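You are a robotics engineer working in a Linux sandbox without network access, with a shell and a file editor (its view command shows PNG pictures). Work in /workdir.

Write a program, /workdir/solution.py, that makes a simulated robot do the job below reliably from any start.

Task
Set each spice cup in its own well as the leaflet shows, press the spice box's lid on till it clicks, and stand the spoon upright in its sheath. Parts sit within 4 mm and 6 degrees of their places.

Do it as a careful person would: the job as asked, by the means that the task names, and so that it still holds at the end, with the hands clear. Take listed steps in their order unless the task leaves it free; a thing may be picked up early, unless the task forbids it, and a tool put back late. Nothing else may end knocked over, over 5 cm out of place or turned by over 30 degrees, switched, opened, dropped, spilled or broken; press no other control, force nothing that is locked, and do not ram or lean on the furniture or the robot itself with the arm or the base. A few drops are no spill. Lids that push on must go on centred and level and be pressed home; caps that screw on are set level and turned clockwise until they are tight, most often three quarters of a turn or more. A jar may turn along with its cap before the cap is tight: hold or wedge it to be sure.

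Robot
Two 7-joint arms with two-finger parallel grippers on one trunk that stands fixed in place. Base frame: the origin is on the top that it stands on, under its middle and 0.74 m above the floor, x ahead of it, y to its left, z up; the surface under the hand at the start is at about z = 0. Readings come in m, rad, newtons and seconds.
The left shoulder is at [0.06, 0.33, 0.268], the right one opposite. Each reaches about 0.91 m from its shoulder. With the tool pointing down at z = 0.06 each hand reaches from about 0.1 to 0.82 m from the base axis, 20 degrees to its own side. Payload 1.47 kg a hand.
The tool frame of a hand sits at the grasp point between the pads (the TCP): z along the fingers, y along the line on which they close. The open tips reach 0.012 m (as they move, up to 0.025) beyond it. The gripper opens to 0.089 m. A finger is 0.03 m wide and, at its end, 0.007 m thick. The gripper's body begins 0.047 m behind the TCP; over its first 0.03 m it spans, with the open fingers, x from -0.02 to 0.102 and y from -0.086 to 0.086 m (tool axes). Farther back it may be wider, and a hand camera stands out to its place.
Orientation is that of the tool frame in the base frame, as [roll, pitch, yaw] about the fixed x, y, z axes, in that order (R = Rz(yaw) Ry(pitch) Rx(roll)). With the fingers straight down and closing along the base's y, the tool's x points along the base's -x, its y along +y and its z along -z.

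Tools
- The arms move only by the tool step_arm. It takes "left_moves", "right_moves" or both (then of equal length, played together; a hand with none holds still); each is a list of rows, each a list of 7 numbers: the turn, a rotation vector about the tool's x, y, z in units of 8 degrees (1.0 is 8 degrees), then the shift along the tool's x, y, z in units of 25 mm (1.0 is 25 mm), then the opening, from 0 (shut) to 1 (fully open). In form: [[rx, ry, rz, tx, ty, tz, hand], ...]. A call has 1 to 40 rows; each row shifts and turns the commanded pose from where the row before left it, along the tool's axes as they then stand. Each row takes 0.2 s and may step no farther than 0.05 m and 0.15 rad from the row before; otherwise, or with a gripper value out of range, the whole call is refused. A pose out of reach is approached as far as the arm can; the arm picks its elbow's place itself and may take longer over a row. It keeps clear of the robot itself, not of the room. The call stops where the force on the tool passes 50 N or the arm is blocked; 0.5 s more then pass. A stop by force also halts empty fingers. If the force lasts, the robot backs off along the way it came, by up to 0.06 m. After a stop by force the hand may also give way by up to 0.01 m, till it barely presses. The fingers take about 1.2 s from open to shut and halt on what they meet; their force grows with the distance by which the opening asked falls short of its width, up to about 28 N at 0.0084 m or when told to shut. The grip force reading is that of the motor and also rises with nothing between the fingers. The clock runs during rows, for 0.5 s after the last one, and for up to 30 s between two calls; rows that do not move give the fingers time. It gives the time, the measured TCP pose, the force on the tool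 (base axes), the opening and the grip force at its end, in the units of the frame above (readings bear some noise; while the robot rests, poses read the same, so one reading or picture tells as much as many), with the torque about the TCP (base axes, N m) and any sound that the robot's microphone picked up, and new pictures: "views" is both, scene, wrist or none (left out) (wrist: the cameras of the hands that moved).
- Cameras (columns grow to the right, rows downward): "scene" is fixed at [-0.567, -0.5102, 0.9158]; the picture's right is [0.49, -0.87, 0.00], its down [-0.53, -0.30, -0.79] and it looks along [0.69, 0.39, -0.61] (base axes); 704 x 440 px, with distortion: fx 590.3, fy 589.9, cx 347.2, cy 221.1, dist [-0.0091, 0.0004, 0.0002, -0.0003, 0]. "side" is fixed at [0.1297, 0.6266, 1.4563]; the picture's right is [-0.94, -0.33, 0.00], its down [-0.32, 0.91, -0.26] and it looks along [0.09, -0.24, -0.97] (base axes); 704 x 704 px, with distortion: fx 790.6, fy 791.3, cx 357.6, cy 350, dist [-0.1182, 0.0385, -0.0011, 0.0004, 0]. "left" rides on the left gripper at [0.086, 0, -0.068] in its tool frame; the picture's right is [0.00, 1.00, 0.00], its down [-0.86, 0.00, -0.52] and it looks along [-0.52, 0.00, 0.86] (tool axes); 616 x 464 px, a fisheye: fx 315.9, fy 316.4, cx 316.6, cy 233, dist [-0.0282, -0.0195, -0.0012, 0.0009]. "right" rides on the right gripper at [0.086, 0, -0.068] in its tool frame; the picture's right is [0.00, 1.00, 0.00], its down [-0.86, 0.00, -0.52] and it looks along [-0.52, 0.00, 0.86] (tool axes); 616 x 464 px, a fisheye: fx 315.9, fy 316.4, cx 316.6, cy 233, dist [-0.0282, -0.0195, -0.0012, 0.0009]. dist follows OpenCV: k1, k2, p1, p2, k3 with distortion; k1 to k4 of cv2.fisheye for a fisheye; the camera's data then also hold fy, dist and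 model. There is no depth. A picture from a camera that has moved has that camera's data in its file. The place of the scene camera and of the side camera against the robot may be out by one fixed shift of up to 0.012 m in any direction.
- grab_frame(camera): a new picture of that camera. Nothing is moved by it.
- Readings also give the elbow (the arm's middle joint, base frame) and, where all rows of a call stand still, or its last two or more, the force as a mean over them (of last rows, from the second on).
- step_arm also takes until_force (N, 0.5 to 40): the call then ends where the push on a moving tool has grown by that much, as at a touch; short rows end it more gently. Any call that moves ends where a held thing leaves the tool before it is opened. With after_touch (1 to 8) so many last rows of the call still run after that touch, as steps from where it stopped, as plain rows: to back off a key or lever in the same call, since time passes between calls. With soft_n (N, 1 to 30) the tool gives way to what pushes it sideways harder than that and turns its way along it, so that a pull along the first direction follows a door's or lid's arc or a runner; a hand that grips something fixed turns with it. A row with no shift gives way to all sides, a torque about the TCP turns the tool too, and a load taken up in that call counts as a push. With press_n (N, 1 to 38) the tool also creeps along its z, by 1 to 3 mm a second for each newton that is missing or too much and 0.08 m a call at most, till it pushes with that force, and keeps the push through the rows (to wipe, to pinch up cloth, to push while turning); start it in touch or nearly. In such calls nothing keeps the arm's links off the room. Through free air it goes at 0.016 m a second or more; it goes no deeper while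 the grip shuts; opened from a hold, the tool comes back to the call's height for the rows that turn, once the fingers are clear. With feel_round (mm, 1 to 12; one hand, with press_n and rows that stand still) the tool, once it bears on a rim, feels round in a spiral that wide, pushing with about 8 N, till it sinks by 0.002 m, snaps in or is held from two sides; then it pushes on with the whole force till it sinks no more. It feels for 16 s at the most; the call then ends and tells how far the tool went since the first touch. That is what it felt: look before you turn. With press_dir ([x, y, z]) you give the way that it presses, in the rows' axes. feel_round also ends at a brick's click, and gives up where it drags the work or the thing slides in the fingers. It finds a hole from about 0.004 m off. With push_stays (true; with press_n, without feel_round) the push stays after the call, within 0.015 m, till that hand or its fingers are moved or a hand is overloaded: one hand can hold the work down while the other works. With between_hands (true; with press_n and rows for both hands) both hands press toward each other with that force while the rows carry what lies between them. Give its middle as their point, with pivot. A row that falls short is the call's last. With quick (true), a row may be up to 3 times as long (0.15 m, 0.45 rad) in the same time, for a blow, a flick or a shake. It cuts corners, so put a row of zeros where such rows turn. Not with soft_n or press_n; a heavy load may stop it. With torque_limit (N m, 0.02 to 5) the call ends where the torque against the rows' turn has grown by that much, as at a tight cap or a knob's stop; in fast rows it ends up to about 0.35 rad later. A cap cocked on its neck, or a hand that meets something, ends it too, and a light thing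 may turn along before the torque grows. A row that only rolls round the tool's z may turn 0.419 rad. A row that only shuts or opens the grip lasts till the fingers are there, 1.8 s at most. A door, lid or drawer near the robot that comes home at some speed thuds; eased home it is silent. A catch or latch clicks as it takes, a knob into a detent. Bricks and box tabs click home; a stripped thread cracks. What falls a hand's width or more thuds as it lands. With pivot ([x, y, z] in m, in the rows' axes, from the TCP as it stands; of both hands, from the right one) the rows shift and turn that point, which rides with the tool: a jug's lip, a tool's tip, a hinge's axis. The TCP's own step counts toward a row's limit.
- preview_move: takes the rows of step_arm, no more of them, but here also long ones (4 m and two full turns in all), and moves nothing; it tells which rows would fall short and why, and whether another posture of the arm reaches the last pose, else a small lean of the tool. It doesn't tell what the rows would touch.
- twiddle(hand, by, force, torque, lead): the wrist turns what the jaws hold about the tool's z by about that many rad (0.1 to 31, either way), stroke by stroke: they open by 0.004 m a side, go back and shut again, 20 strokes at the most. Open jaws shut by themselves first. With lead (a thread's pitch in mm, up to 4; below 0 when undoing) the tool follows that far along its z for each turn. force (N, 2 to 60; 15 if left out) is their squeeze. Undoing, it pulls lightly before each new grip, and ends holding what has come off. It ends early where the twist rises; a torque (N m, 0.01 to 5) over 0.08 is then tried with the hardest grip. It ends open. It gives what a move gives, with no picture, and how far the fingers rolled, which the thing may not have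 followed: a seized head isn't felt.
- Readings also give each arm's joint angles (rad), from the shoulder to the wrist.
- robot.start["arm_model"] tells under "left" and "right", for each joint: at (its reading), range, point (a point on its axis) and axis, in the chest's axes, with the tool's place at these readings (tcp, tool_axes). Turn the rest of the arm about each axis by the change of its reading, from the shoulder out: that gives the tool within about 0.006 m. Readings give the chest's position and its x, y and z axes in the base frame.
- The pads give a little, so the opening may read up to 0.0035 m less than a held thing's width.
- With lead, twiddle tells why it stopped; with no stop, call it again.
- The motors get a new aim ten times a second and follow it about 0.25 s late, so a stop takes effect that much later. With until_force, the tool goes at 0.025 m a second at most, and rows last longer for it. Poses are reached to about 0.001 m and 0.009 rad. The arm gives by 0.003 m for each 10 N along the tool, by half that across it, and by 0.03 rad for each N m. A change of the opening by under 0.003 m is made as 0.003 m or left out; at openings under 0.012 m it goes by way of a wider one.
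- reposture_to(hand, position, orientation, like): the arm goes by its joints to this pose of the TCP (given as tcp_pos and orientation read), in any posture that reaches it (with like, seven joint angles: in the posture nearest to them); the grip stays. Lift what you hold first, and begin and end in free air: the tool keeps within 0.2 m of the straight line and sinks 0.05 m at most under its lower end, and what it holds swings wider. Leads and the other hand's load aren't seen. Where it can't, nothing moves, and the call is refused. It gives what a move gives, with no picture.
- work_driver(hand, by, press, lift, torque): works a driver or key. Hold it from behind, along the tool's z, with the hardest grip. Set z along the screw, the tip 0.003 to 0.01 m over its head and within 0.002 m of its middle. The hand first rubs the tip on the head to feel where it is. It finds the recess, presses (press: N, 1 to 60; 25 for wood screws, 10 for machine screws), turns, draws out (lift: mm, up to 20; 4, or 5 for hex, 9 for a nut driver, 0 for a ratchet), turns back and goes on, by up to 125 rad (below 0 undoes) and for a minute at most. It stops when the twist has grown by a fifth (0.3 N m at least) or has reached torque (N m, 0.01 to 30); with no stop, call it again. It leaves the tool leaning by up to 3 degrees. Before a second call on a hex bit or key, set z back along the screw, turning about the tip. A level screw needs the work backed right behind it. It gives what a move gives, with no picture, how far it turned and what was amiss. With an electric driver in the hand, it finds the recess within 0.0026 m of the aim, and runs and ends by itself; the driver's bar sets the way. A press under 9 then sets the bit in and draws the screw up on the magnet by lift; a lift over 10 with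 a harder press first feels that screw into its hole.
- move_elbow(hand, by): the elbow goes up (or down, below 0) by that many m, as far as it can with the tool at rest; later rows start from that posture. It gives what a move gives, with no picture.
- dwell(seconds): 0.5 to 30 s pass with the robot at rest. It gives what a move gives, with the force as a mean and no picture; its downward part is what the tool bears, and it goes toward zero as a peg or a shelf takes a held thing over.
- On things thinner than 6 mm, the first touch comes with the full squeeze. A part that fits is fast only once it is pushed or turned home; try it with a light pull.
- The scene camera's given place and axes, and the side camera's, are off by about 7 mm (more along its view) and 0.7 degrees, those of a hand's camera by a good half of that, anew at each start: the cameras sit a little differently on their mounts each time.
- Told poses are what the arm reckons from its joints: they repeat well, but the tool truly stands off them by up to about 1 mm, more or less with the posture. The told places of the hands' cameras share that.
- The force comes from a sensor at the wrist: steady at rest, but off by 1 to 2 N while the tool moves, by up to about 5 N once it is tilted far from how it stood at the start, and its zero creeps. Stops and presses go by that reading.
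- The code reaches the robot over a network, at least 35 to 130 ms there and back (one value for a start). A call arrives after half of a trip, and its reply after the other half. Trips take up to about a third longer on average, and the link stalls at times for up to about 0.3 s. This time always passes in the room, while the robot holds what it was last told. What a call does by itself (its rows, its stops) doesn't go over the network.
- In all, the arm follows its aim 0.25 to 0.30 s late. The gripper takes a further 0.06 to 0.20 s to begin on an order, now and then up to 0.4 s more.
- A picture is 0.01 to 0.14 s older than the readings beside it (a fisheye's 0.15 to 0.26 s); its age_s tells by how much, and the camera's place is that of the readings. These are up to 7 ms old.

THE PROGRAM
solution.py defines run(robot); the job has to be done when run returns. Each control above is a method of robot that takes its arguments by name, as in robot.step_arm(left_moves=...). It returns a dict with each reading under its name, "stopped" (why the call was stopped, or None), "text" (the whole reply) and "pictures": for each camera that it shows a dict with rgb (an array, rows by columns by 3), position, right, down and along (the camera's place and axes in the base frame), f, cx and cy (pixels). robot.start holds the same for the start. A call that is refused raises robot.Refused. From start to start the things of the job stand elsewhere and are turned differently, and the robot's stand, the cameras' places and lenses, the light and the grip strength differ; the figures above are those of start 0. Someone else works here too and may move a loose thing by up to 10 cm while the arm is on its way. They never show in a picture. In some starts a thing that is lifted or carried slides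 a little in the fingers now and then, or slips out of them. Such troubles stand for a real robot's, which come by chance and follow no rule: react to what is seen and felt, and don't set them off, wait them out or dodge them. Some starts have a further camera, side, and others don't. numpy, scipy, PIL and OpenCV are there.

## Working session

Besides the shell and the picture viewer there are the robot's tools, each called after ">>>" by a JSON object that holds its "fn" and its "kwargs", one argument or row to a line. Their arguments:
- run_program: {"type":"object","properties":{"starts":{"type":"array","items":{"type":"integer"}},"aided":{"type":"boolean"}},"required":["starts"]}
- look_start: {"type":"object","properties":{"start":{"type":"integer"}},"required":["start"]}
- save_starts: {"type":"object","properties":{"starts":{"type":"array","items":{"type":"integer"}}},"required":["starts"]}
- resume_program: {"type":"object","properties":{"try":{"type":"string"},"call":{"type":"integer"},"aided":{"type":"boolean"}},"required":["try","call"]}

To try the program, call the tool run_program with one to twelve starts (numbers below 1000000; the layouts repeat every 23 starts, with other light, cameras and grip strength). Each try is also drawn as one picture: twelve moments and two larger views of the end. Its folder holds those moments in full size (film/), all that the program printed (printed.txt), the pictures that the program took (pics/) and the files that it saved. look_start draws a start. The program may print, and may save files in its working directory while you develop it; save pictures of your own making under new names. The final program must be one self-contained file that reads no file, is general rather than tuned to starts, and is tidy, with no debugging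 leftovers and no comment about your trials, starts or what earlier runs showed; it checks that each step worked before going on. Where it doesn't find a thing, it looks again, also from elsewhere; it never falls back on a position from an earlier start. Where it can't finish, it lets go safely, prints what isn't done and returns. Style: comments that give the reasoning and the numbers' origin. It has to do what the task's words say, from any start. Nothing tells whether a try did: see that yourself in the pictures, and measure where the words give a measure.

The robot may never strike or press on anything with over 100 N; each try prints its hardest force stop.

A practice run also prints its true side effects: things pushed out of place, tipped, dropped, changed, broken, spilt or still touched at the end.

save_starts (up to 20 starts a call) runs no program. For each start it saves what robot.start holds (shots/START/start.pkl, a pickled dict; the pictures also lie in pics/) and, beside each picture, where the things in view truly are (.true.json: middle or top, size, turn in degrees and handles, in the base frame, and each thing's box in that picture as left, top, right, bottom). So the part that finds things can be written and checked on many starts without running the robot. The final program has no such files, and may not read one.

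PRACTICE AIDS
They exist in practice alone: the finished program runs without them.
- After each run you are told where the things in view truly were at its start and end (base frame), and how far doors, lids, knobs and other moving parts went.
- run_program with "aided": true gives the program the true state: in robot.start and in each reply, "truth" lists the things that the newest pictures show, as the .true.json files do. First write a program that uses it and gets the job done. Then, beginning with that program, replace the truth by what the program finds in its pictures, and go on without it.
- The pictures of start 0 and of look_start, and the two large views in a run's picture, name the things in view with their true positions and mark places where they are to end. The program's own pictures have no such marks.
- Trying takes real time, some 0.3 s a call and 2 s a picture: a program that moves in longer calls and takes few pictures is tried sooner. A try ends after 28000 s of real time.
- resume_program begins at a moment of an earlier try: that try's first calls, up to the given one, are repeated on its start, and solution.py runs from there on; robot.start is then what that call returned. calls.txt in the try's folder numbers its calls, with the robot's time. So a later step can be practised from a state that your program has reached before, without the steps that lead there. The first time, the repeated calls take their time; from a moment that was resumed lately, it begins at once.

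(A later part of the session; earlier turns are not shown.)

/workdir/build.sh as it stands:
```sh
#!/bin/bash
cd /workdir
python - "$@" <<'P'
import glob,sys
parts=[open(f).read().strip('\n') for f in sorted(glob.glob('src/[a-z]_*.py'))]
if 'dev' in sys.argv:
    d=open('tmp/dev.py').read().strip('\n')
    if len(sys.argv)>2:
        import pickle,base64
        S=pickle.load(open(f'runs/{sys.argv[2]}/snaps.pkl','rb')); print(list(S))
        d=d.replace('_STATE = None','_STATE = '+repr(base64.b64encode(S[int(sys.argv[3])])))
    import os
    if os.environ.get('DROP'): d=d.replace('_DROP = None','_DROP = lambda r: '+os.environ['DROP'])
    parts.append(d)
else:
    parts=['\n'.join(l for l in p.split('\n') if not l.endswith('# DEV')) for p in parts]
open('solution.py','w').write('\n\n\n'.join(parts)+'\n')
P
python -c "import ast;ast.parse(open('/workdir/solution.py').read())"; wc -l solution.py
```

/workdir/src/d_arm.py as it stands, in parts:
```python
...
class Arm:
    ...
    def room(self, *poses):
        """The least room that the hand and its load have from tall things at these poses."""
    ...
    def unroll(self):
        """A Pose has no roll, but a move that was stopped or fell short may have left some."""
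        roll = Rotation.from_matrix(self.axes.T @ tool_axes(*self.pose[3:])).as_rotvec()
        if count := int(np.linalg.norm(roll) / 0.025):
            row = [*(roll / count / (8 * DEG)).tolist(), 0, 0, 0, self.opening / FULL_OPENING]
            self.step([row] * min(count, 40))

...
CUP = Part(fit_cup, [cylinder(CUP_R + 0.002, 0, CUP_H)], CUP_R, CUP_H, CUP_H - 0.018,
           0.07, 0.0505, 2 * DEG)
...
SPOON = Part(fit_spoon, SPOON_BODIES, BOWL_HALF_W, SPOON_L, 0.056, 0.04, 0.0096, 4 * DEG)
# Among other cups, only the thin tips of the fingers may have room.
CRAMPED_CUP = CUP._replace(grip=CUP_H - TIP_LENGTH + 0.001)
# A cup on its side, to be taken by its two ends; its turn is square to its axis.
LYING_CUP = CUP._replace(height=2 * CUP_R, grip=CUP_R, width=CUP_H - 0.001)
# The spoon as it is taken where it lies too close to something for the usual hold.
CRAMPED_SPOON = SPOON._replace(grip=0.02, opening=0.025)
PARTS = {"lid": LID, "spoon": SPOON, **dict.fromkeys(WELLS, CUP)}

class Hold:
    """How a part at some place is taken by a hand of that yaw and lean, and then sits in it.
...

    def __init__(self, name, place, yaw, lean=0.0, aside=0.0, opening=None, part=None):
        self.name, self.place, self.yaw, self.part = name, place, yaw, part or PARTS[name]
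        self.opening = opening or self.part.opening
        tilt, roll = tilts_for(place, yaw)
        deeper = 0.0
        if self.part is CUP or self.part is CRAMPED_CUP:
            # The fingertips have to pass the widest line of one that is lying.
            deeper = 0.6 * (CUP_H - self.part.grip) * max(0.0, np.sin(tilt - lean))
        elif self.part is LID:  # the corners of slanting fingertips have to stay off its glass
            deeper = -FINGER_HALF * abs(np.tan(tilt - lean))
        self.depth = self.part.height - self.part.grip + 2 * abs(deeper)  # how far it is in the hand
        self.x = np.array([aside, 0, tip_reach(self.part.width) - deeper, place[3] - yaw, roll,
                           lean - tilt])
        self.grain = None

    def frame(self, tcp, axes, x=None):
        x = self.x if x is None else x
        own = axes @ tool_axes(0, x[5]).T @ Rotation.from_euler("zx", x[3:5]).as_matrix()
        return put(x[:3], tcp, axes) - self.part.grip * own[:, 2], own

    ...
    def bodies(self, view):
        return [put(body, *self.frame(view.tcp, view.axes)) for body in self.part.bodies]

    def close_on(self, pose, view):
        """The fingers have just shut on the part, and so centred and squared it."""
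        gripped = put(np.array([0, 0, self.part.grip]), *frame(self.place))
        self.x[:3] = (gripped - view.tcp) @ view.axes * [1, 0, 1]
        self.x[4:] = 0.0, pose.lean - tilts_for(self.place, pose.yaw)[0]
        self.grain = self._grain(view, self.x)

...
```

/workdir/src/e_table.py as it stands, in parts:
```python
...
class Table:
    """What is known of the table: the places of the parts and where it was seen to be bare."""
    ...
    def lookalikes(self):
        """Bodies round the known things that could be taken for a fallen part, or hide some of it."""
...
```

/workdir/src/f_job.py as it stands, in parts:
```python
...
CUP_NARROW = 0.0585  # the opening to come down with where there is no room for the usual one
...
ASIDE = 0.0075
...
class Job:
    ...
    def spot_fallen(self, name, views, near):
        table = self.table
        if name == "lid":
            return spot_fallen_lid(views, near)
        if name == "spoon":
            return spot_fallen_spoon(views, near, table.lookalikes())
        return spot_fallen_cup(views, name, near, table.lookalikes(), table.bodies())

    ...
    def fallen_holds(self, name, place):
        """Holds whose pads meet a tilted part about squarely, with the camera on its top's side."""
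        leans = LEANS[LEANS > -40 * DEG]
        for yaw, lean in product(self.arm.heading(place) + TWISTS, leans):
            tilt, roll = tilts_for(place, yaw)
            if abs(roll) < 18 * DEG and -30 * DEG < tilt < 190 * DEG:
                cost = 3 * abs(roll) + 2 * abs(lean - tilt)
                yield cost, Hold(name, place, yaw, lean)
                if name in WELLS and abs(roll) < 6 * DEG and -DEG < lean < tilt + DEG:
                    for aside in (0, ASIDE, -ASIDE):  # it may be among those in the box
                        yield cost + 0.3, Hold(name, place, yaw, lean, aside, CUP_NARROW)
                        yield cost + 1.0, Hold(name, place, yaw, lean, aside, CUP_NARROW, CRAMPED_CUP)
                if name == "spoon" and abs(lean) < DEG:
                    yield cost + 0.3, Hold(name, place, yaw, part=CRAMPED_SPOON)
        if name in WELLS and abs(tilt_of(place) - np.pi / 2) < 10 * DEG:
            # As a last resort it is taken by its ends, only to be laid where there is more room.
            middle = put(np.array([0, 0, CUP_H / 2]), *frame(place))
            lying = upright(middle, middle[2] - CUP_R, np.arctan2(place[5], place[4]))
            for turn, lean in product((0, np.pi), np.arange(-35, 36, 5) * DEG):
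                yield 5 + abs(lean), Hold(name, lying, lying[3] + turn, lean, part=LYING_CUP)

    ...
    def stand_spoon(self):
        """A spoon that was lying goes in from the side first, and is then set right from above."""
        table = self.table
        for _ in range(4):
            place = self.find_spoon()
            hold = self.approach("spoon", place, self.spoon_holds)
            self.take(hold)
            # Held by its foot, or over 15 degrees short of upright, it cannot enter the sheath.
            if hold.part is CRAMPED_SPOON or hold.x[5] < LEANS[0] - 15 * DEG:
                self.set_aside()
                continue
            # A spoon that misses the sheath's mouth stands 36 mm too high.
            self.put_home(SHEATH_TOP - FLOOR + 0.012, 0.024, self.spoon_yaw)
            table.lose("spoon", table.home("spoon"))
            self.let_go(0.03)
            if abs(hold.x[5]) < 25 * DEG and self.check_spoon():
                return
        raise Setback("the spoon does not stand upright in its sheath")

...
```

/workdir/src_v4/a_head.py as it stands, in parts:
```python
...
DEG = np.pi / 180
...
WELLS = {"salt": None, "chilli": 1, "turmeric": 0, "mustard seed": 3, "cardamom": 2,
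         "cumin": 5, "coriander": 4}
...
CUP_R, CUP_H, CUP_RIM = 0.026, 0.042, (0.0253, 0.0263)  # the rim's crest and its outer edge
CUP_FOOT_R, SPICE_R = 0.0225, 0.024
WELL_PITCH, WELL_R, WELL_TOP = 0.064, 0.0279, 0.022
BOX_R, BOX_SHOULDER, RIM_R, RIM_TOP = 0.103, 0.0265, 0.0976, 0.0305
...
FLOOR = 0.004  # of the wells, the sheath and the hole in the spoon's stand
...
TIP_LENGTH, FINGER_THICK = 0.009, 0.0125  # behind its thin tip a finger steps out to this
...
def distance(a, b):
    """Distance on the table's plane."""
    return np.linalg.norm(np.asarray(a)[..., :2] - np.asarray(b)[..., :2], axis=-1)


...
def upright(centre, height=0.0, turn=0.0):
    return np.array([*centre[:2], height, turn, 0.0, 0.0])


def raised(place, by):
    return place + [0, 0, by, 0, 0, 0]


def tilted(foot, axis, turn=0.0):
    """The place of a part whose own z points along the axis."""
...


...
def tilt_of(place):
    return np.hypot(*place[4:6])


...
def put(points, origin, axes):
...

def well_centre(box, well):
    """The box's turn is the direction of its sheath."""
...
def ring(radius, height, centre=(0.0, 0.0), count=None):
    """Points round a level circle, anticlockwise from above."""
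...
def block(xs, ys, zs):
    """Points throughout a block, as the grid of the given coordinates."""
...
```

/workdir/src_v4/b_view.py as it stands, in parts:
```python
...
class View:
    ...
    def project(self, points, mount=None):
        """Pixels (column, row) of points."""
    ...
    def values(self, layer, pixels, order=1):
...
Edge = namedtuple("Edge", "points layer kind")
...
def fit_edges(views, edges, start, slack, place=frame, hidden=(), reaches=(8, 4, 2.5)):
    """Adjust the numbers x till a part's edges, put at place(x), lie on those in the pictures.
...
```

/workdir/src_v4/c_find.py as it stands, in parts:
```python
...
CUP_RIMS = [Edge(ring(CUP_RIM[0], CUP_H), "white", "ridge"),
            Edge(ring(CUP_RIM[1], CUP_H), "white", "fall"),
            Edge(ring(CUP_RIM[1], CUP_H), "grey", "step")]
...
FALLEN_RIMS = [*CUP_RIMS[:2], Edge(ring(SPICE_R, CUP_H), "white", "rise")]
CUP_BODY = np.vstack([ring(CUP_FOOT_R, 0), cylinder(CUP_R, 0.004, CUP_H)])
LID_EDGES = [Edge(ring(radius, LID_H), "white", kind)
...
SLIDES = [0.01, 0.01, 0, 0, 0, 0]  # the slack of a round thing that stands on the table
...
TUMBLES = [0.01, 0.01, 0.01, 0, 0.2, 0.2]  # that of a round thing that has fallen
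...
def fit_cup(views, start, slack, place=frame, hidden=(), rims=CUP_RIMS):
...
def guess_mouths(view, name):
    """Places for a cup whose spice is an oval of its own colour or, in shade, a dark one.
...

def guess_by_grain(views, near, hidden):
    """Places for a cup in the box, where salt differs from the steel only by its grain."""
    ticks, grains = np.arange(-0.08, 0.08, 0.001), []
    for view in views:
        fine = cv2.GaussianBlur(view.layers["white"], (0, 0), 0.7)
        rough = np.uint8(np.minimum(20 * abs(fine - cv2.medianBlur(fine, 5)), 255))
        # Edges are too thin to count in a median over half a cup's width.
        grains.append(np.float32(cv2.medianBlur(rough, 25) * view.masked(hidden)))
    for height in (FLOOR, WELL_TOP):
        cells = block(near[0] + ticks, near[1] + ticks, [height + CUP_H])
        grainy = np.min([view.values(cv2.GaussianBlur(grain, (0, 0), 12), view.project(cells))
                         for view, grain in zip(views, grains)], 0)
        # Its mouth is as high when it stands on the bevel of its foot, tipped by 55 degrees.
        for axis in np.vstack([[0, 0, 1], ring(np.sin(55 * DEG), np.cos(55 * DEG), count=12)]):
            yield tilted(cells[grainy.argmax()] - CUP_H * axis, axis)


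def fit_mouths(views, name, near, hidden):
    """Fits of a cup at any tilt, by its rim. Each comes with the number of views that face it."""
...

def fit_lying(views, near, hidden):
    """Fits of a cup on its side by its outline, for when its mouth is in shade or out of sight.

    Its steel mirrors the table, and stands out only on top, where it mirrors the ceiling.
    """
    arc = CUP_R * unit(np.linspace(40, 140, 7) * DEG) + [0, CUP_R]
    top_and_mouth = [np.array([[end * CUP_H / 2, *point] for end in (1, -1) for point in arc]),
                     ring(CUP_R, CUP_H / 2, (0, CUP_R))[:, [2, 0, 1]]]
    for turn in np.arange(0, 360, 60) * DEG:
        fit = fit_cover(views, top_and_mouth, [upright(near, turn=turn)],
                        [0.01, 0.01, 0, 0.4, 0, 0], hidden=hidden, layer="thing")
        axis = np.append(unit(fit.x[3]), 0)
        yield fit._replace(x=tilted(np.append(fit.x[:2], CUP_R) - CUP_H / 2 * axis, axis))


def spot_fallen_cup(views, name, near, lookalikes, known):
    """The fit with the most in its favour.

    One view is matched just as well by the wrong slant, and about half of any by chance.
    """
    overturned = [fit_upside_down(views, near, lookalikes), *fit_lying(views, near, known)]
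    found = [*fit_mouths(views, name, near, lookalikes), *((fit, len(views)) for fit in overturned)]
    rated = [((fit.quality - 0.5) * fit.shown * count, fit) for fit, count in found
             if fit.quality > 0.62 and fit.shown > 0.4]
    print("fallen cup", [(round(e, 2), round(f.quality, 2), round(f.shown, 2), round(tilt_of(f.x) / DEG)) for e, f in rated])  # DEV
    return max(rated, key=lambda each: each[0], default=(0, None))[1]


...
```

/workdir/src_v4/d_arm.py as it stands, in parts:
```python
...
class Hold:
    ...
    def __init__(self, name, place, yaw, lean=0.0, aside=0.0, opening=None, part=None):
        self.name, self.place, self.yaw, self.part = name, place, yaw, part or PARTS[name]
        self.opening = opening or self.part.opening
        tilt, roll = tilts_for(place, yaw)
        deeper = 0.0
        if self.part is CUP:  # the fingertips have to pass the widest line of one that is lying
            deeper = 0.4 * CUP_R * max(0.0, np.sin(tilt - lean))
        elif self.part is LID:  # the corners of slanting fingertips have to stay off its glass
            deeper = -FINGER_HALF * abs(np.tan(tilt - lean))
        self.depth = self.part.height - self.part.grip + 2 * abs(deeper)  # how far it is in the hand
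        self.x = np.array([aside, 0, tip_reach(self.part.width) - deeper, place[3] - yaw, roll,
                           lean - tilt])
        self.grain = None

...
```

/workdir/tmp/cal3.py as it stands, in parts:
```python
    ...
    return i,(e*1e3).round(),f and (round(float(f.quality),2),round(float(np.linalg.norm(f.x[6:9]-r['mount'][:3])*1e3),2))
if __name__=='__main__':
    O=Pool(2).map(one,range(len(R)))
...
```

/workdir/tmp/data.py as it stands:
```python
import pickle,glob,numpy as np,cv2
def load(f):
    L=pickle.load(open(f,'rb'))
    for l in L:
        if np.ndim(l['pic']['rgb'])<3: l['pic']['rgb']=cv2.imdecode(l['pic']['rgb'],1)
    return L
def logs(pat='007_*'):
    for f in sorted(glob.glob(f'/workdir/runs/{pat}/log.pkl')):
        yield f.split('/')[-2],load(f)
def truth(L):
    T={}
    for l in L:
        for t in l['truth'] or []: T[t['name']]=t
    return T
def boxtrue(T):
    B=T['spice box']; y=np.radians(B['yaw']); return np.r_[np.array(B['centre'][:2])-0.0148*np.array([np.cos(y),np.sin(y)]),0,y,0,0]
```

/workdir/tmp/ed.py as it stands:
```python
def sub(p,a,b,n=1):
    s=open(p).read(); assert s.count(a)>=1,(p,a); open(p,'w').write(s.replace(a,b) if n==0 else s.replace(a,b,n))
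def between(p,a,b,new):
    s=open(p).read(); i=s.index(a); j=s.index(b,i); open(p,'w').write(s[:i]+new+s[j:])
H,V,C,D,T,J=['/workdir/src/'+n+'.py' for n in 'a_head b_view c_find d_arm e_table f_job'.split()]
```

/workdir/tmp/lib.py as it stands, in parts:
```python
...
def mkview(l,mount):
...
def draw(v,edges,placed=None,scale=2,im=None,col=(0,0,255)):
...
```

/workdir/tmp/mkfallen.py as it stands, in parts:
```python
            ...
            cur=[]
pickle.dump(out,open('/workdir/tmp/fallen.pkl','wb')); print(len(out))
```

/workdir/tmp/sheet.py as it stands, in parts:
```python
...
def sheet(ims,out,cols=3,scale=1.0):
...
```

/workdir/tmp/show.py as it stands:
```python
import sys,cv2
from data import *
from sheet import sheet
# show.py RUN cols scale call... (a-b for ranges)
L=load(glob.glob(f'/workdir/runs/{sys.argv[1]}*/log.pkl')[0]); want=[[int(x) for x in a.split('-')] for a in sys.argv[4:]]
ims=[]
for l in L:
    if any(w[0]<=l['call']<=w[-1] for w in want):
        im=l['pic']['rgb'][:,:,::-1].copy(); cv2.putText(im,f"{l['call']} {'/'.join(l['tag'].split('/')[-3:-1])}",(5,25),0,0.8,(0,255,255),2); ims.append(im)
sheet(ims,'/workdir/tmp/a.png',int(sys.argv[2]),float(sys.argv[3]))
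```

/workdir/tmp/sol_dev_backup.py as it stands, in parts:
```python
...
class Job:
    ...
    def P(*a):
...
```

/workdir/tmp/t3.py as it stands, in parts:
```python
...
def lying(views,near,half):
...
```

```bash
cd /workdir; PYTHONPATH=tmp python - <<'E'
from ed import *
sub(C,'''CUP_BODY = np''','''FOOT_EDGE = Edge(ring(CUP_FOOT_R, 0), "grey", "step")
CUP_BODY = np''')
between(C,'def guess_by_grain','def fit_lying','''def guess_in_box(views, box, filled, hidden):
    """Places for a cup in the box, either end up, where it may show only by the edge of that end."""
    # Of a cup on the wells' plate, that edge is the only one in which the views agree at its height.
    ticks = np.arange(-BOX_R, BOX_R, 0.001)
    cells = block(box[0] + ticks, box[1] + ticks, [WELL_TOP + CUP_H])
    edges = np.min([view.values(cv2.GaussianBlur(abs(view.layers["grain"]), (0, 0), 1.5),
                                view.project(cells)) for view in views], 0)
    band = abs(np.hypot(*np.mgrid[-28:29, -28:29]) - 1000 * SPICE_R) < 3
    rings = cv2.filter2D(np.sqrt(edges).reshape(len(ticks), -1), -1, np.float32(band))
    guesses = [(cells[rings.argmax()] - [0, 0, CUP_H / 2], np.array([0, 0, 1]))]

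    # A cup that is tipped into a well hides that well's edge, and has its middle 30 mm over the floor.
    def bareness(centre):
        return fit_edges(views, [Edge(ring(WELL_R, WELL_TOP), "grey", "step")], upright(centre),
                         [0.0005, 0.0005, 0, 0, 0, 0], hidden=hidden, reaches=[2.5]).quality

    wells = [well_centre(box, well) for well in WELLS.values() if well not in filled]
    print("bare", np.round([bareness(w) for w in wells], 2))  # DEV
    for centre in sorted(wells, key=bareness)[:2]:
        guesses.append((np.append(centre, FLOOR + CUP_H / 2), np.array([0, 0, 1])))
        guesses += [(np.append(centre, FLOOR + 0.03), axis) for tilt in np.array([30, 55]) * DEG
                    for axis in ring(np.sin(tilt), np.cos(tilt), count=12)]
    return [tilted(middle - CUP_H / 2 * end * axis, end * axis)
            for middle, axis in guesses for end in (1, -1)]


def fit_ends(views, guesses, near, hidden):
    """Fits of a cup at any tilt by its upper end, each with the number of views that face it."""
    tried = []
    for place in guesses:
        foot, axes = frame(place)
        mouth, lowest = foot + CUP_H * axes[:, 2], put(CUP_BODY, foot, axes)[:, 2].min()
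        if (distance(place, near) > 0.12 or not -0.015 < lowest < 0.055
                or any(np.linalg.norm(np.r_[foot, mouth] - other) < 0.006 for other in tried)):
            continue
        tried.append(np.r_[foot, mouth])
        end, outward, rims = ((mouth, axes[:, 2], FALLEN_RIMS) if tilt_of(place) < 115 * DEG
                              else (foot, -axes[:, 2], [FOOT_EDGE]))
        facing = [view for view in views if (view.eye - end) @ outward
                  > np.cos(75 * DEG) * np.linalg.norm(view.eye - end)]
        if facing:
            yield fit_cup(facing, place, TUMBLES, hidden=hidden, rims=rims), len(facing)


def fit_upside_down(views, near, hidden):
    return fit_edges(views, [FOOT_EDGE], tilted([*near[:2], CUP_H], [0, 0, -1]), SLIDES,
                     hidden=hidden, reaches=(12, 6, 3, 2.5))


''')
sub(C,'''def spot_fallen_cup(views, name, near, lookalikes, known):''','''def spot_fallen_cup(views, name, near, table):''')
sub(C,'''    overturned = [fit_upside_down(views, near, lookalikes), *fit_lying(views, near, known)]
    found = [*fit_mouths(views, name, near, lookalikes), *((fit, len(views)) for fit in overturned)]
''','''    hidden = table.lookalikes()
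    guesses = [each for view in views for each in guess_mouths(view, name)]
    if distance(near, table.box) < BOX_R + CUP_R:
        guesses += guess_in_box(views, table.box, table.filled, hidden)
    overturned = [fit_upside_down(views, near, hidden), *fit_lying(views, near, table.bodies())]
    found = [*fit_ends(views, guesses, near, hidden), *((fit, len(views)) for fit in overturned)]
''')
sub(J,'spot_fallen_cup(views, name, near, table.lookalikes(), table.bodies())','spot_fallen_cup(views, name, near, table)')
sub(D,'''# Among other cups, only the thin tips of the fingers may have room.
CRAMPED_CUP = CUP._replace(grip=CUP_H - TIP_LENGTH + 0.001)
''','')
sub(D,'''# The spoon as it is taken where it lies too close to something for the usual hold.
CRAMPED_SPOON = SPOON._replace(grip=0.02, opening=0.025)
''','')
sub(D,'''aside=0.0, opening=None, part=None):
''','''aside=0.0, opening=None, grip=None, part=None):
''')
sub(D,'''        self.opening = opening or self.part.opening
''','''        self.opening, self.grip = opening or self.part.opening, grip or self.part.grip
''')
sub(D,'''        if self.part is CUP or self.part is CRAMPED_CUP:
            # The fingertips have to pass the widest line of one that is lying.
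            deeper = 0.6 * (CUP_H - self.part.grip) * max(0.0, np.sin(tilt - lean))
''','''        if self.part is CUP:  # the fingertips have to pass the widest line of one that is lying
            deeper = 0.6 * min(self.grip, CUP_H - self.grip) * max(0.0, np.sin(tilt - lean))
''')
sub(D,'self.part.height - self.part.grip + 2','self.part.height - self.grip + 2')
sub(D,'- self.part.grip * own','- self.grip * own')
sub(D,'np.array([0, 0, self.part.grip])','np.array([0, 0, self.grip])')
sub(J,'''                    for aside in (0, ASIDE, -ASIDE):  # it may be among those in the box
                        yield cost + 0.3, Hold(name, place, yaw, lean, aside, CUP_NARROW)
                        yield cost + 1.0, Hold(name, place, yaw, lean, aside, CUP_NARROW, CRAMPED_CUP)
''','''                    # Among the cups in the box there may be room only for the fingers' thin tips.
                    top = CUP_H - 0.008 if tilt < 115 * DEG else 0.01
                    for aside in (0, ASIDE, -ASIDE):
                        yield cost + 0.3, Hold(name, place, yaw, lean, aside, CUP_NARROW)
                        yield cost + 1.0, Hold(name, place, yaw, lean, aside, CUP_NARROW, top)
''')
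sub(J,'''                if name == "spoon" and abs(lean) < DEG:
                    yield cost + 0.3, Hold(name, place, yaw, part=CRAMPED_SPOON)
''','''                if name == "spoon" and abs(lean) < DEG:  # only its foot may be clear of things
                    yield cost + 0.3, Hold(name, place, yaw, opening=0.025, grip=0.02)
''')
sub(J,'if hold.part is CRAMPED_SPOON or','if hold.grip < SPOON.grip or')
E
grep -n "part.grip\|CRAMPED" src/*; cd tmp; python mkfallen.py; cat > t5.py <<'E'
from lib import *
import sys,time,builtins
from multiprocessing import Pool
_p=print
import lib
DS=pickle.load(open('fallen.pkl','rb'))
def setup(r):
    tb=Table(); tb.__dict__.update(r['table']); tb.loose=dict(tb.loose); tb.loose.pop(r['name'],None)
    V=[mkview(l,r['mount']) for l in r['logs']]; c=np.array(r['truth']['centre'])
    pos=distance(r['mid'],c)<0.07
    inbox=distance(c,tb.box)<0.11
    near=(c+[.006,.005,0] if not inbox else r['mid']) if pos else r['mid']
    return tb,V,c,pos,inbox,near
_fe=lib.fit_ends
def one(i):
    r=DS[i]; tb,V,c,pos,inbox,near=setup(r); t0=time.process_time(); M=[]; P=[]
    lib.print=lambda *a: P.append(a[1]) if a[0]=='bare' else None
    def fe(*a): M.extend(_fe(*a)); return M
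    lib.fit_ends=fe
    def show(f): return (round(float(f.quality),2),round(float(f.shown),2),round(tilt_of(f.x)/DEG),round(float(np.linalg.norm(put(np.array([0,0,.021]),*frame(f.x))-c)*1e3)))
    f=spot_fallen_cup(V,r['name'],near,tb); t1=time.process_time(); tt=r['truth'].get('tilt',0)
    isok=lambda f: show(f)[3]<6 and abs(show(f)[2]-tt)<12
    ok=f is not None and isok(f)
    ev=lambda m,n:(round(float((m.quality-.5)*m.shown*n),2),n,*show(m)); good=[ev(*m) for m in M if isok(m[0])]; bad=[ev(*m) for m in M if not isok(m[0])]
    return ('ok  ' if ok else 'none' if f is None else 'BAD '),pos or ok,f"{i} {r['run'][:3]}_{r['run'][9:]} {r['call']} {r['name'][:4]} t{tt} {'' if pos else 'NEG'} -> {f and show(f)} good {max(good,default=None)} bad {max(bad,default=None)} {t1-t0:.0f}s {P if 'bare' in sys.argv else ''}"
if __name__=='__main__':
    idx=[int(a) for a in sys.argv[1:] if a.isdigit()] or range(len(DS))
    if 'box' in sys.argv: idx=[i for i,r in enumerate(DS) if distance(r['mid'],r['table']['box'])<0.129]
    R=Pool(2).map(one,idx,1)
    for s,pos,l in R:
        if 'all' in sys.argv or (s!='ok  ' if pos else s=='BAD '): _p(s,l)
    _p(sum(s=='ok  ' for s,p,l in R if p),'of',sum(p for s,p,l in R), 'neg',sum(not p for s,p,l in R))
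E
time timeout 570 python t5.py box
```

```text
src/d_arm.py:270:        self.opening, self.grip = opening or self.part.opening, grip or self.part.grip
153
BAD  4 020_2 271 card t180 NEG -> (0.63, 0.63, 51, 568) good None bad (0.23, 2, 0.61, 1.0, 131, 565) 6s 
BAD  36 028_14 155 turm t90  -> (0.78, 0.68, 121, 36) good None bad (0.2, 2, 0.6, 1.0, 119, 111) 13s 
BAD  54 028_17 392 card t53 NEG -> (0.78, 1.0, 133, 546) good None bad (0.28, 1, 0.78, 1.0, 133, 546) 15s 
BAD  57 028_6 178 turm t70 NEG -> (0.65, 0.6, 183, 124) good None bad (0.35, 4, 0.65, 0.6, 183, 124) 2s 
BAD  62 029_108 229 must t180 NEG -> (0.65, 0.76, 59, 191) good None bad (0.22, 2, 0.65, 0.76, 59, 191) 15s 
BAD  95 034_127 236 chil t88 NEG -> (0.82, 1.0, 54, 715) good None bad (0.32, 1, 0.82, 1.0, 54, 715) 9s 
BAD  103 035_131 96 salt t55 NEG -> (0.93, 1.0, 78, 109) good (-0.06, 1, 0.44, 1.0, 58, 5) bad (0.43, 1, 0.93, 1.0, 78, 109) 4s 
none 104 035_131 117 salt t55  -> None good (0.18, 2, 0.59, 1.0, 56, 5) bad (0.2, 2, 0.6, 1.0, 156, 4) 10s 
BAD  117 035_133 538 cumi t127  -> (0.8, 1.0, 53, 58) good None bad (0.3, 1, 0.8, 1.0, 53, 58) 17s 
BAD  118 035_133 551 cumi t127  -> (0.91, 1.0, 51, 58) good (0.02, 3, 0.51, 1.0, 123, 5) bad (0.41, 1, 0.91, 1.0, 51, 58) 19s 
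BAD  127 035_134 506 card t180 NEG -> (0.79, 1.0, 59, 96) good None bad (0.37, 4, 0.78, 0.34, 4, 111) 13s 
BAD  137 035_135 95 salt t0  -> (0.82, 1.0, 39, 61) good None bad (0.32, 1, 0.82, 1.0, 39, 61) 11s 
54 of 59 neg 9
real	6m26.125s
user	12m36.408s
sys	0m1.724s
```

```bash
cd /workdir/tmp; cat > t8.py <<'E'
from t5 import *
from builtins import print
ims=[]
for i in map(int,sys.argv[1:]):
    r=DS[i]; tb,V,c,pos,inbox,near=setup(r); tt=r['truth']['tilt']*DEG; H=tb.lookalikes()
    G=guess_in_box(V,tb.box,tb.filled,H)
    G=[tilted(c-CUP_H/2*a,a) for a in ring(np.sin(tt),np.cos(tt),count=24)]
    F=sorted(fit_ends(V,G,c,H),key=lambda f:-(f[0].quality-.5)*f[1])
    for f,n in F[:3]: print(i,n,f.x,round(f.quality,2),round(f.shown,2),round(tilt_of(f.x)/DEG),(put(np.array([0,0,.021]),*frame(f.x))-c)*1e3)
    f=F[0][0]
    for v in V:
        im=draw(v,[FOOT_EDGE if tt>2 else FALLEN_RIMS[0]],frame(f.x),scale=3); u=(v.project(c)*3).astype(int); im=np.pad(im,((150,150),(150,150),(0,0)))[u[1]:u[1]+300,u[0]:u[0]+300]; ims.append(im)
    foot,axes=frame(f.x)
    for v in V: print('   ',[round(fit_edges([v],[e],f.x,[1e-5,0,0,0,0,0],hidden=H,reaches=[2.5]).quality,2) for e in (*FALLEN_RIMS,CUP_RIMS[2],FOOT_EDGE)], round(np.degrees(np.arccos((v.eye-foot)@axes[:,2]/np.linalg.norm(v.eye-foot)))))
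sheet(ims,'a.png',4,1.0)
E
python t8.py 104 118 137
```

```text
bare [0.75 0.78 0.64 0.73 0.8  0.43 0.72]
104 2 [ 0.4078  0.1401  0.0266  0.     -0.8479  0.4804] 0.6 1.0 56 [-1.6716  0.2538  4.3484]
104 2 [ 0.4071  0.1416  0.0209  0.     -0.8215  0.4414] 0.57 1.0 53 [-2.8688  1.4448 -0.6078]
104 2 [0.4028 0.1695 0.0197 0.     0.7401 0.6963] 0.49 1.0 58 [-2.9262  1.4725 -3.2288]
    [np.float64(0.36), np.float64(0.09), np.float64(0.0), np.float64(0.12), np.float64(0.48)] 90
    [np.float64(0.04), np.float64(0.02), np.float64(0.35), np.float64(0.17), np.float64(0.3)] 95
    [np.float64(0.64), np.float64(0.5), np.float64(0.47), np.float64(0.5), np.float64(0.3)] 49
    [np.float64(0.56), np.float64(0.36), np.float64(0.65), np.float64(0.49), np.float64(0.35)] 43
bare [0.46 0.75]
118 3 [ 0.3098  0.0546  0.0496  0.      2.1373 -0.4426] 0.8 0.79 125 [ 0.2756 -0.2061  0.5373]
118 2 [0.2939 0.0462 0.0471 0.     1.1074 1.8319] 0.61 1.0 123 [ 2.9917 -0.979  -1.2395]
118 2 [ 0.2885  0.0312  0.0494  0.     -0.542   2.1165] 0.57 1.0 125 [-0.9007 -2.4956  0.3457]
    [np.float64(0.24), np.float64(0.17), np.float64(0.26), np.float64(0.36), np.float64(0.76)] 119
    [np.float64(0.42), np.float64(0.15), np.float64(0.21), np.float64(0.32), np.float64(0.42)] 93
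    [np.float64(0.34), np.float64(0.19), np.float64(0.26), np.float64(0.5), np.float64(0.9)] 134
    [np.float64(0.58), np.float64(0.11), np.float64(0.08), np.float64(0.58), np.float64(0.69)] 167
bare [0.73 0.76 0.73 0.63 0.68 0.87 0.66]
137 4 [ 0.4135  0.1288  0.0036  0.     -0.0034 -0.0044] 0.79 1.0 0 [ 0.4277 -0.104  -0.3625]
    [np.float64(0.91), np.float64(0.96), np.float64(0.72), np.float64(0.85), np.float64(0.38)] 34
    [np.float64(0.56), np.float64(0.57), np.float64(0.47), np.float64(0.7), np.float64(0.42)] 34
    [np.float64(0.87), np.float64(0.77), np.float64(0.47), np.float64(0.66), np.float64(0.48)] 34
    [np.float64(0.89), np.float64(0.91), np.float64(0.81), np.float64(0.81), np.float64(0.5)] 34
```

View /workdir/tmp/a.png

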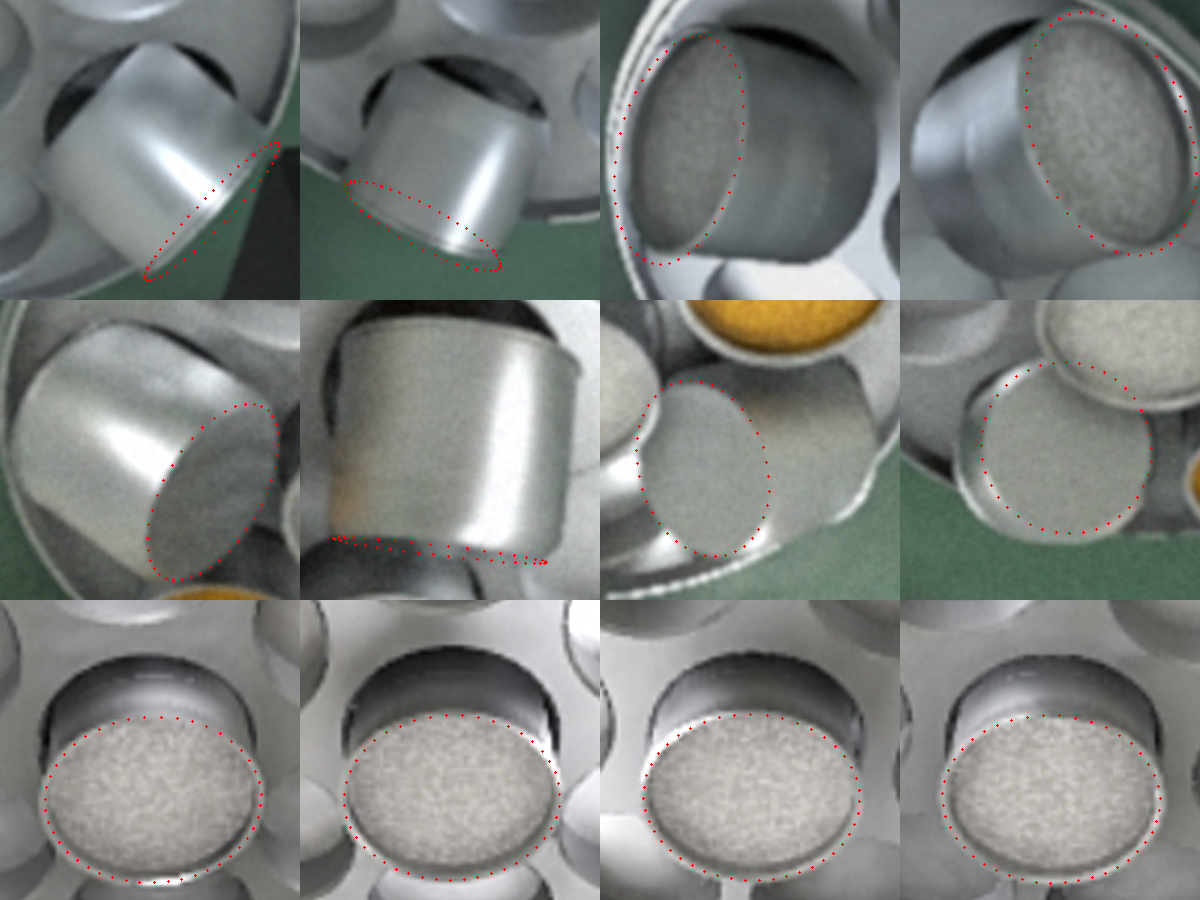

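```bash
cd /workdir; PYTHONPATH=tmp python - <<'E'
from ed import *
between(C,'def guess_in_box','def fit_ends','''def guess_in_box(views, box, filled, hidden):
    """Places for a cup in the box, either end up, where it may show only by that end's edge."""
    wells = [well_centre(box, well) for well in WELLS.values() if well not in filled]
    # Of a cup on the wells' plate, that edge is the only one on which all views agree at its height.
    ticks = np.arange(-BOX_R, BOX_R, 0.001)
    cells = block(box[0] + ticks, box[1] + ticks, [WELL_TOP + CUP_H])
    edges = np.min([view.values(cv2.GaussianBlur(abs(view.layers["grain"]), (0, 0), 1.5),
                                view.project(cells)) for view in views], 0)
    band = abs(np.hypot(*np.mgrid[-28:29, -28:29]) - 1000 * SPICE_R) < 3
    rings = cv2.filter2D(np.sqrt(edges).reshape(len(ticks), -1), -1, np.float32(band))
    for place in (upright(cells[rings.argmax()], WELL_TOP), *(upright(at, FLOOR) for at in wells)):
        yield place
        yield tilted(raised(place, CUP_H)[:3], [0, 0, -1])

    def bareness(centre):
        return fit_edges(views, [Edge(ring(WELL_R, WELL_TOP), "grey", "step")], upright(centre),
                         [0.0005, 0.0005, 0, 0, 0, 0], hidden=hidden, reaches=[2.5]).quality

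    # A cup that is tipped into a well hides much of its edge, and has its middle 30 mm over its
    # floor. Mouth down, without the bevel of its foot to stand on, it is 7 mm farther out.
    for centre, tilt in product(sorted(wells, key=bareness)[:2], (30 * DEG, 55 * DEG)):
        for axis in ring(np.sin(tilt), np.cos(tilt), count=16):
            yield tilted([*centre, FLOOR + 0.03] - CUP_H / 2 * axis, axis)
            yield tilted([*centre, FLOOR + 0.03] + (CUP_H / 2 + 0.007) * axis, -axis)


''')
sub(C,'def fit_ends(views, guesses, near, hidden):','def fit_ends(views, guesses, near, hidden, fewest=1):')
sub(C,'        if facing:\n','        if len(facing) >= fewest:\n')
between(C,'    guesses = [each for view in views for each in guess_mouths','    rated = ','''    guesses = (each for view in views for each in guess_mouths(view, name))
    overturned = [fit_upside_down(views, near, hidden), *fit_lying(views, near, table.bodies())]
    found = [*fit_ends(views, guesses, near, hidden), *((fit, len(views)) for fit in overturned)]
    if distance(near, table.box) < BOX_R + CUP_R:  # in a single view, a well passes for a cup's end
        found += fit_ends(views, guess_in_box(views, table.box, table.filled, hidden), near, hidden, 2)
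''')
E
cd tmp; sed -i 's/def fe(\*a): M.extend(_fe(\*a)); return M/def fe(*a): m=list(_fe(*a)); M.extend(m); return m/' t5.py;  time timeout 570 python t5.py box
```

```text
BAD  15 020_3 385 card t180 NEG -> (0.65, 0.82, 113, 194) good None bad (0.25, 2, 0.65, 0.82, 113, 194) 5s 
BAD  36 028_14 155 turm t90  -> (0.78, 0.68, 121, 36) good None bad (0.19, 1, 0.78, 0.68, 121, 36) 13s 
BAD  57 028_6 178 turm t70 NEG -> (0.65, 0.6, 183, 124) good None bad (0.35, 4, 0.65, 0.6, 183, 124) 3s 
BAD  95 034_127 236 chil t88 NEG -> (0.63, 1.0, 69, 717) good None bad (0.26, 2, 0.63, 1.0, 69, 717) 10s 
BAD  103 035_131 96 salt t55 NEG -> (0.93, 1.0, 78, 109) good None bad (0.43, 1, 0.93, 1.0, 78, 109) 5s 
BAD  104 035_131 117 salt t55  -> (0.62, 0.82, 64, 63) good (0.18, 2, 0.59, 1.0, 54, 3) bad (0.2, 2, 0.62, 0.82, 64, 63) 11s 
none 117 035_133 538 cumi t127  -> None good (0.09, 3, 0.53, 0.84, 127, 1) bad (0.15, 2, 0.57, 1.0, 130, 12) 17s 
BAD  127 035_134 506 card t180 NEG -> (0.75, 0.64, 51, 178) good None bad (0.37, 4, 0.78, 0.34, 4, 111) 11s 
56 of 59 neg 9
real	6m29.755s
user	12m45.949s
sys	0m1.811s
```

```bash
cd /workdir/tmp; grep -n "look_round/look\|fallen" ../runs/035_start137/out.txt | awk -F'[][]' '$2>329 && $2<345' | cut -c1-150; python show.py 035_start137 4 0.5 330-345
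```

```text
375:[330]    seat_cup/fetch/search/find_fallen/arm_for/use/park/rise/go l t=699.4 p=[0.2916, 0.0542, 0.3395] w=0.0888 F=[0.1, -0.3, -0.1] J=[-0.0, -0.
376:[331]    seat_cup/fetch/search/find_fallen/arm_for/use/park/travel/square_up l t=701.2 p=[0.2928, 0.0549, 0.3395] w=0.0888 F=[0.0, -0.2, -0.1] J=[
377:[332]    seat_cup/fetch/search/find_fallen/arm_for/use/park/travel/go l t=705.5 p=[0.1992, 0.5716, 0.3417] w=0.0888 F=[0.1, -0.5, -0.2] J=[-0.1, -
378:[333]    seat_cup/fetch/search/find_fallen/arm_for/use/park/square_up l t=707.3 p=[0.1997, 0.5719, 0.3422] w=0.0888 F=[0.0, -0.2, -0.1] J=[-1.0, -
379:[334]    seat_cup/fetch/search/find_fallen/arm_for/use/go l t=708.3 p=[0.1553, 0.5925, 0.3998] w=0.0888 F=[0.1, -0.4, -0.1] J=[-1.1, -0.6, -0.1, 2
380:[335]    seat_cup/fetch/search/find_fallen/rise/go r t=709.2 p=[0.3004, -0.263, 0.5197] w=0.0888 F=[0.7, 1.4, -1.0] J=[0.4, -0.5, -0.1, 1.6, -0.0,
381:[336]    seat_cup/fetch/search/find_fallen/look_round/travel/go r t=712.9 p=[0.2175, -0.1345, 0.1494] w=0.0888 F=[0.4, 1.0, -0.7] J=[0.1, -0.9, 0.
382:[337]    seat_cup/fetch/search/find_fallen/look_round/look r t=713.7 p=[0.2175, -0.1345, 0.1494] w=0.0888 F=[0.4, 1.4, -0.9] J=[0.1, -0.9, 0.8, 2.
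383:[338]    seat_cup/fetch/search/find_fallen/look_round/travel/square_up r t=715.5 p=[0.2177, -0.1345, 0.1494] w=0.0888 F=[0.2, 1.4, -0.8] J=[0.8, -
384:[339]    seat_cup/fetch/search/find_fallen/look_round/travel/go r t=719.1 p=[0.1715, -0.1058, 0.1495] w=0.0888 F=[0.2, 1.2, -0.8] J=[1.3, -0.7, -0
385:[340]    seat_cup/fetch/search/find_fallen/look_round/look r t=720.0 p=[0.1715, -0.1059, 0.1494] w=0.0888 F=[0.4, 1.3, -0.8] J=[1.3, -0.7, -0.2, 2
386:[341]    seat_cup/fetch/search/find_fallen/look_round/travel/go r t=723.1 p=[0.2142, -0.1329, 0.1497] w=0.0888 F=[0.4, 1.2, -0.7] J=[1.5, -0.8, -0
387:[342]    seat_cup/fetch/search/find_fallen/look_round/look r t=723.9 p=[0.2142, -0.1329, 0.1498] w=0.0888 F=[0.2, 1.5, -0.8] J=[1.5, -0.8, -0.6, 2
388:[343]    seat_cup/fetch/search/find_fallen/look_round/travel/square_up r t=725.5 p=[0.2142, -0.1327, 0.1498] w=0.0888 F=[0.4, 1.3, -0.8] J=[0.9, -
389:[344]    seat_cup/fetch/search/find_fallen/look_round/travel/go r t=728.2 p=[0.2826, -0.217, 0.1501] w=0.0888 F=[0.4, 1.3, -0.9] J=[0.9, -0.8, -0.
```

View /workdir/tmp/a.png

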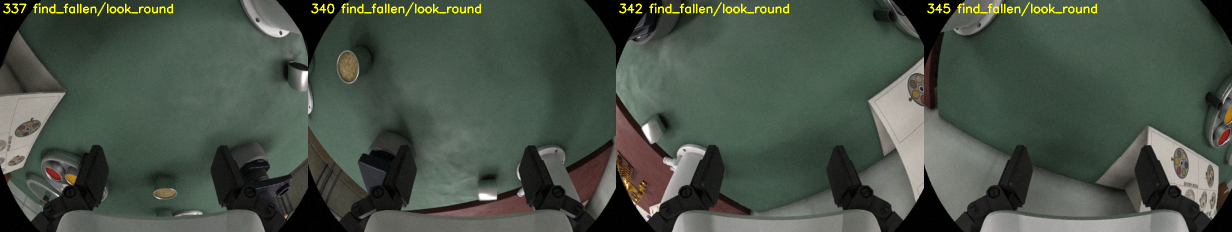

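```bash
cd /workdir
DROP='{**{n:[(r.uniform(.85,1.05),r.uniform(-20,20),r.uniform(-12,12),r.uniform(-.025,.025),r.uniform(-.025,.025))] for n in WELLS if r.random()<.12}, "lid":[(r.uniform(.05,1),r.uniform(-8,8),r.uniform(-6,6),r.uniform(-.03,.03),r.uniform(-.03,.03))], "spoon":[(r.uniform(.05,1.05),r.uniform(-25,25),r.uniform(-20,20),r.uniform(-.02,.02),r.uniform(-.02,.02))]}' ./build.sh dev
```

```text
1924 solution.py
```

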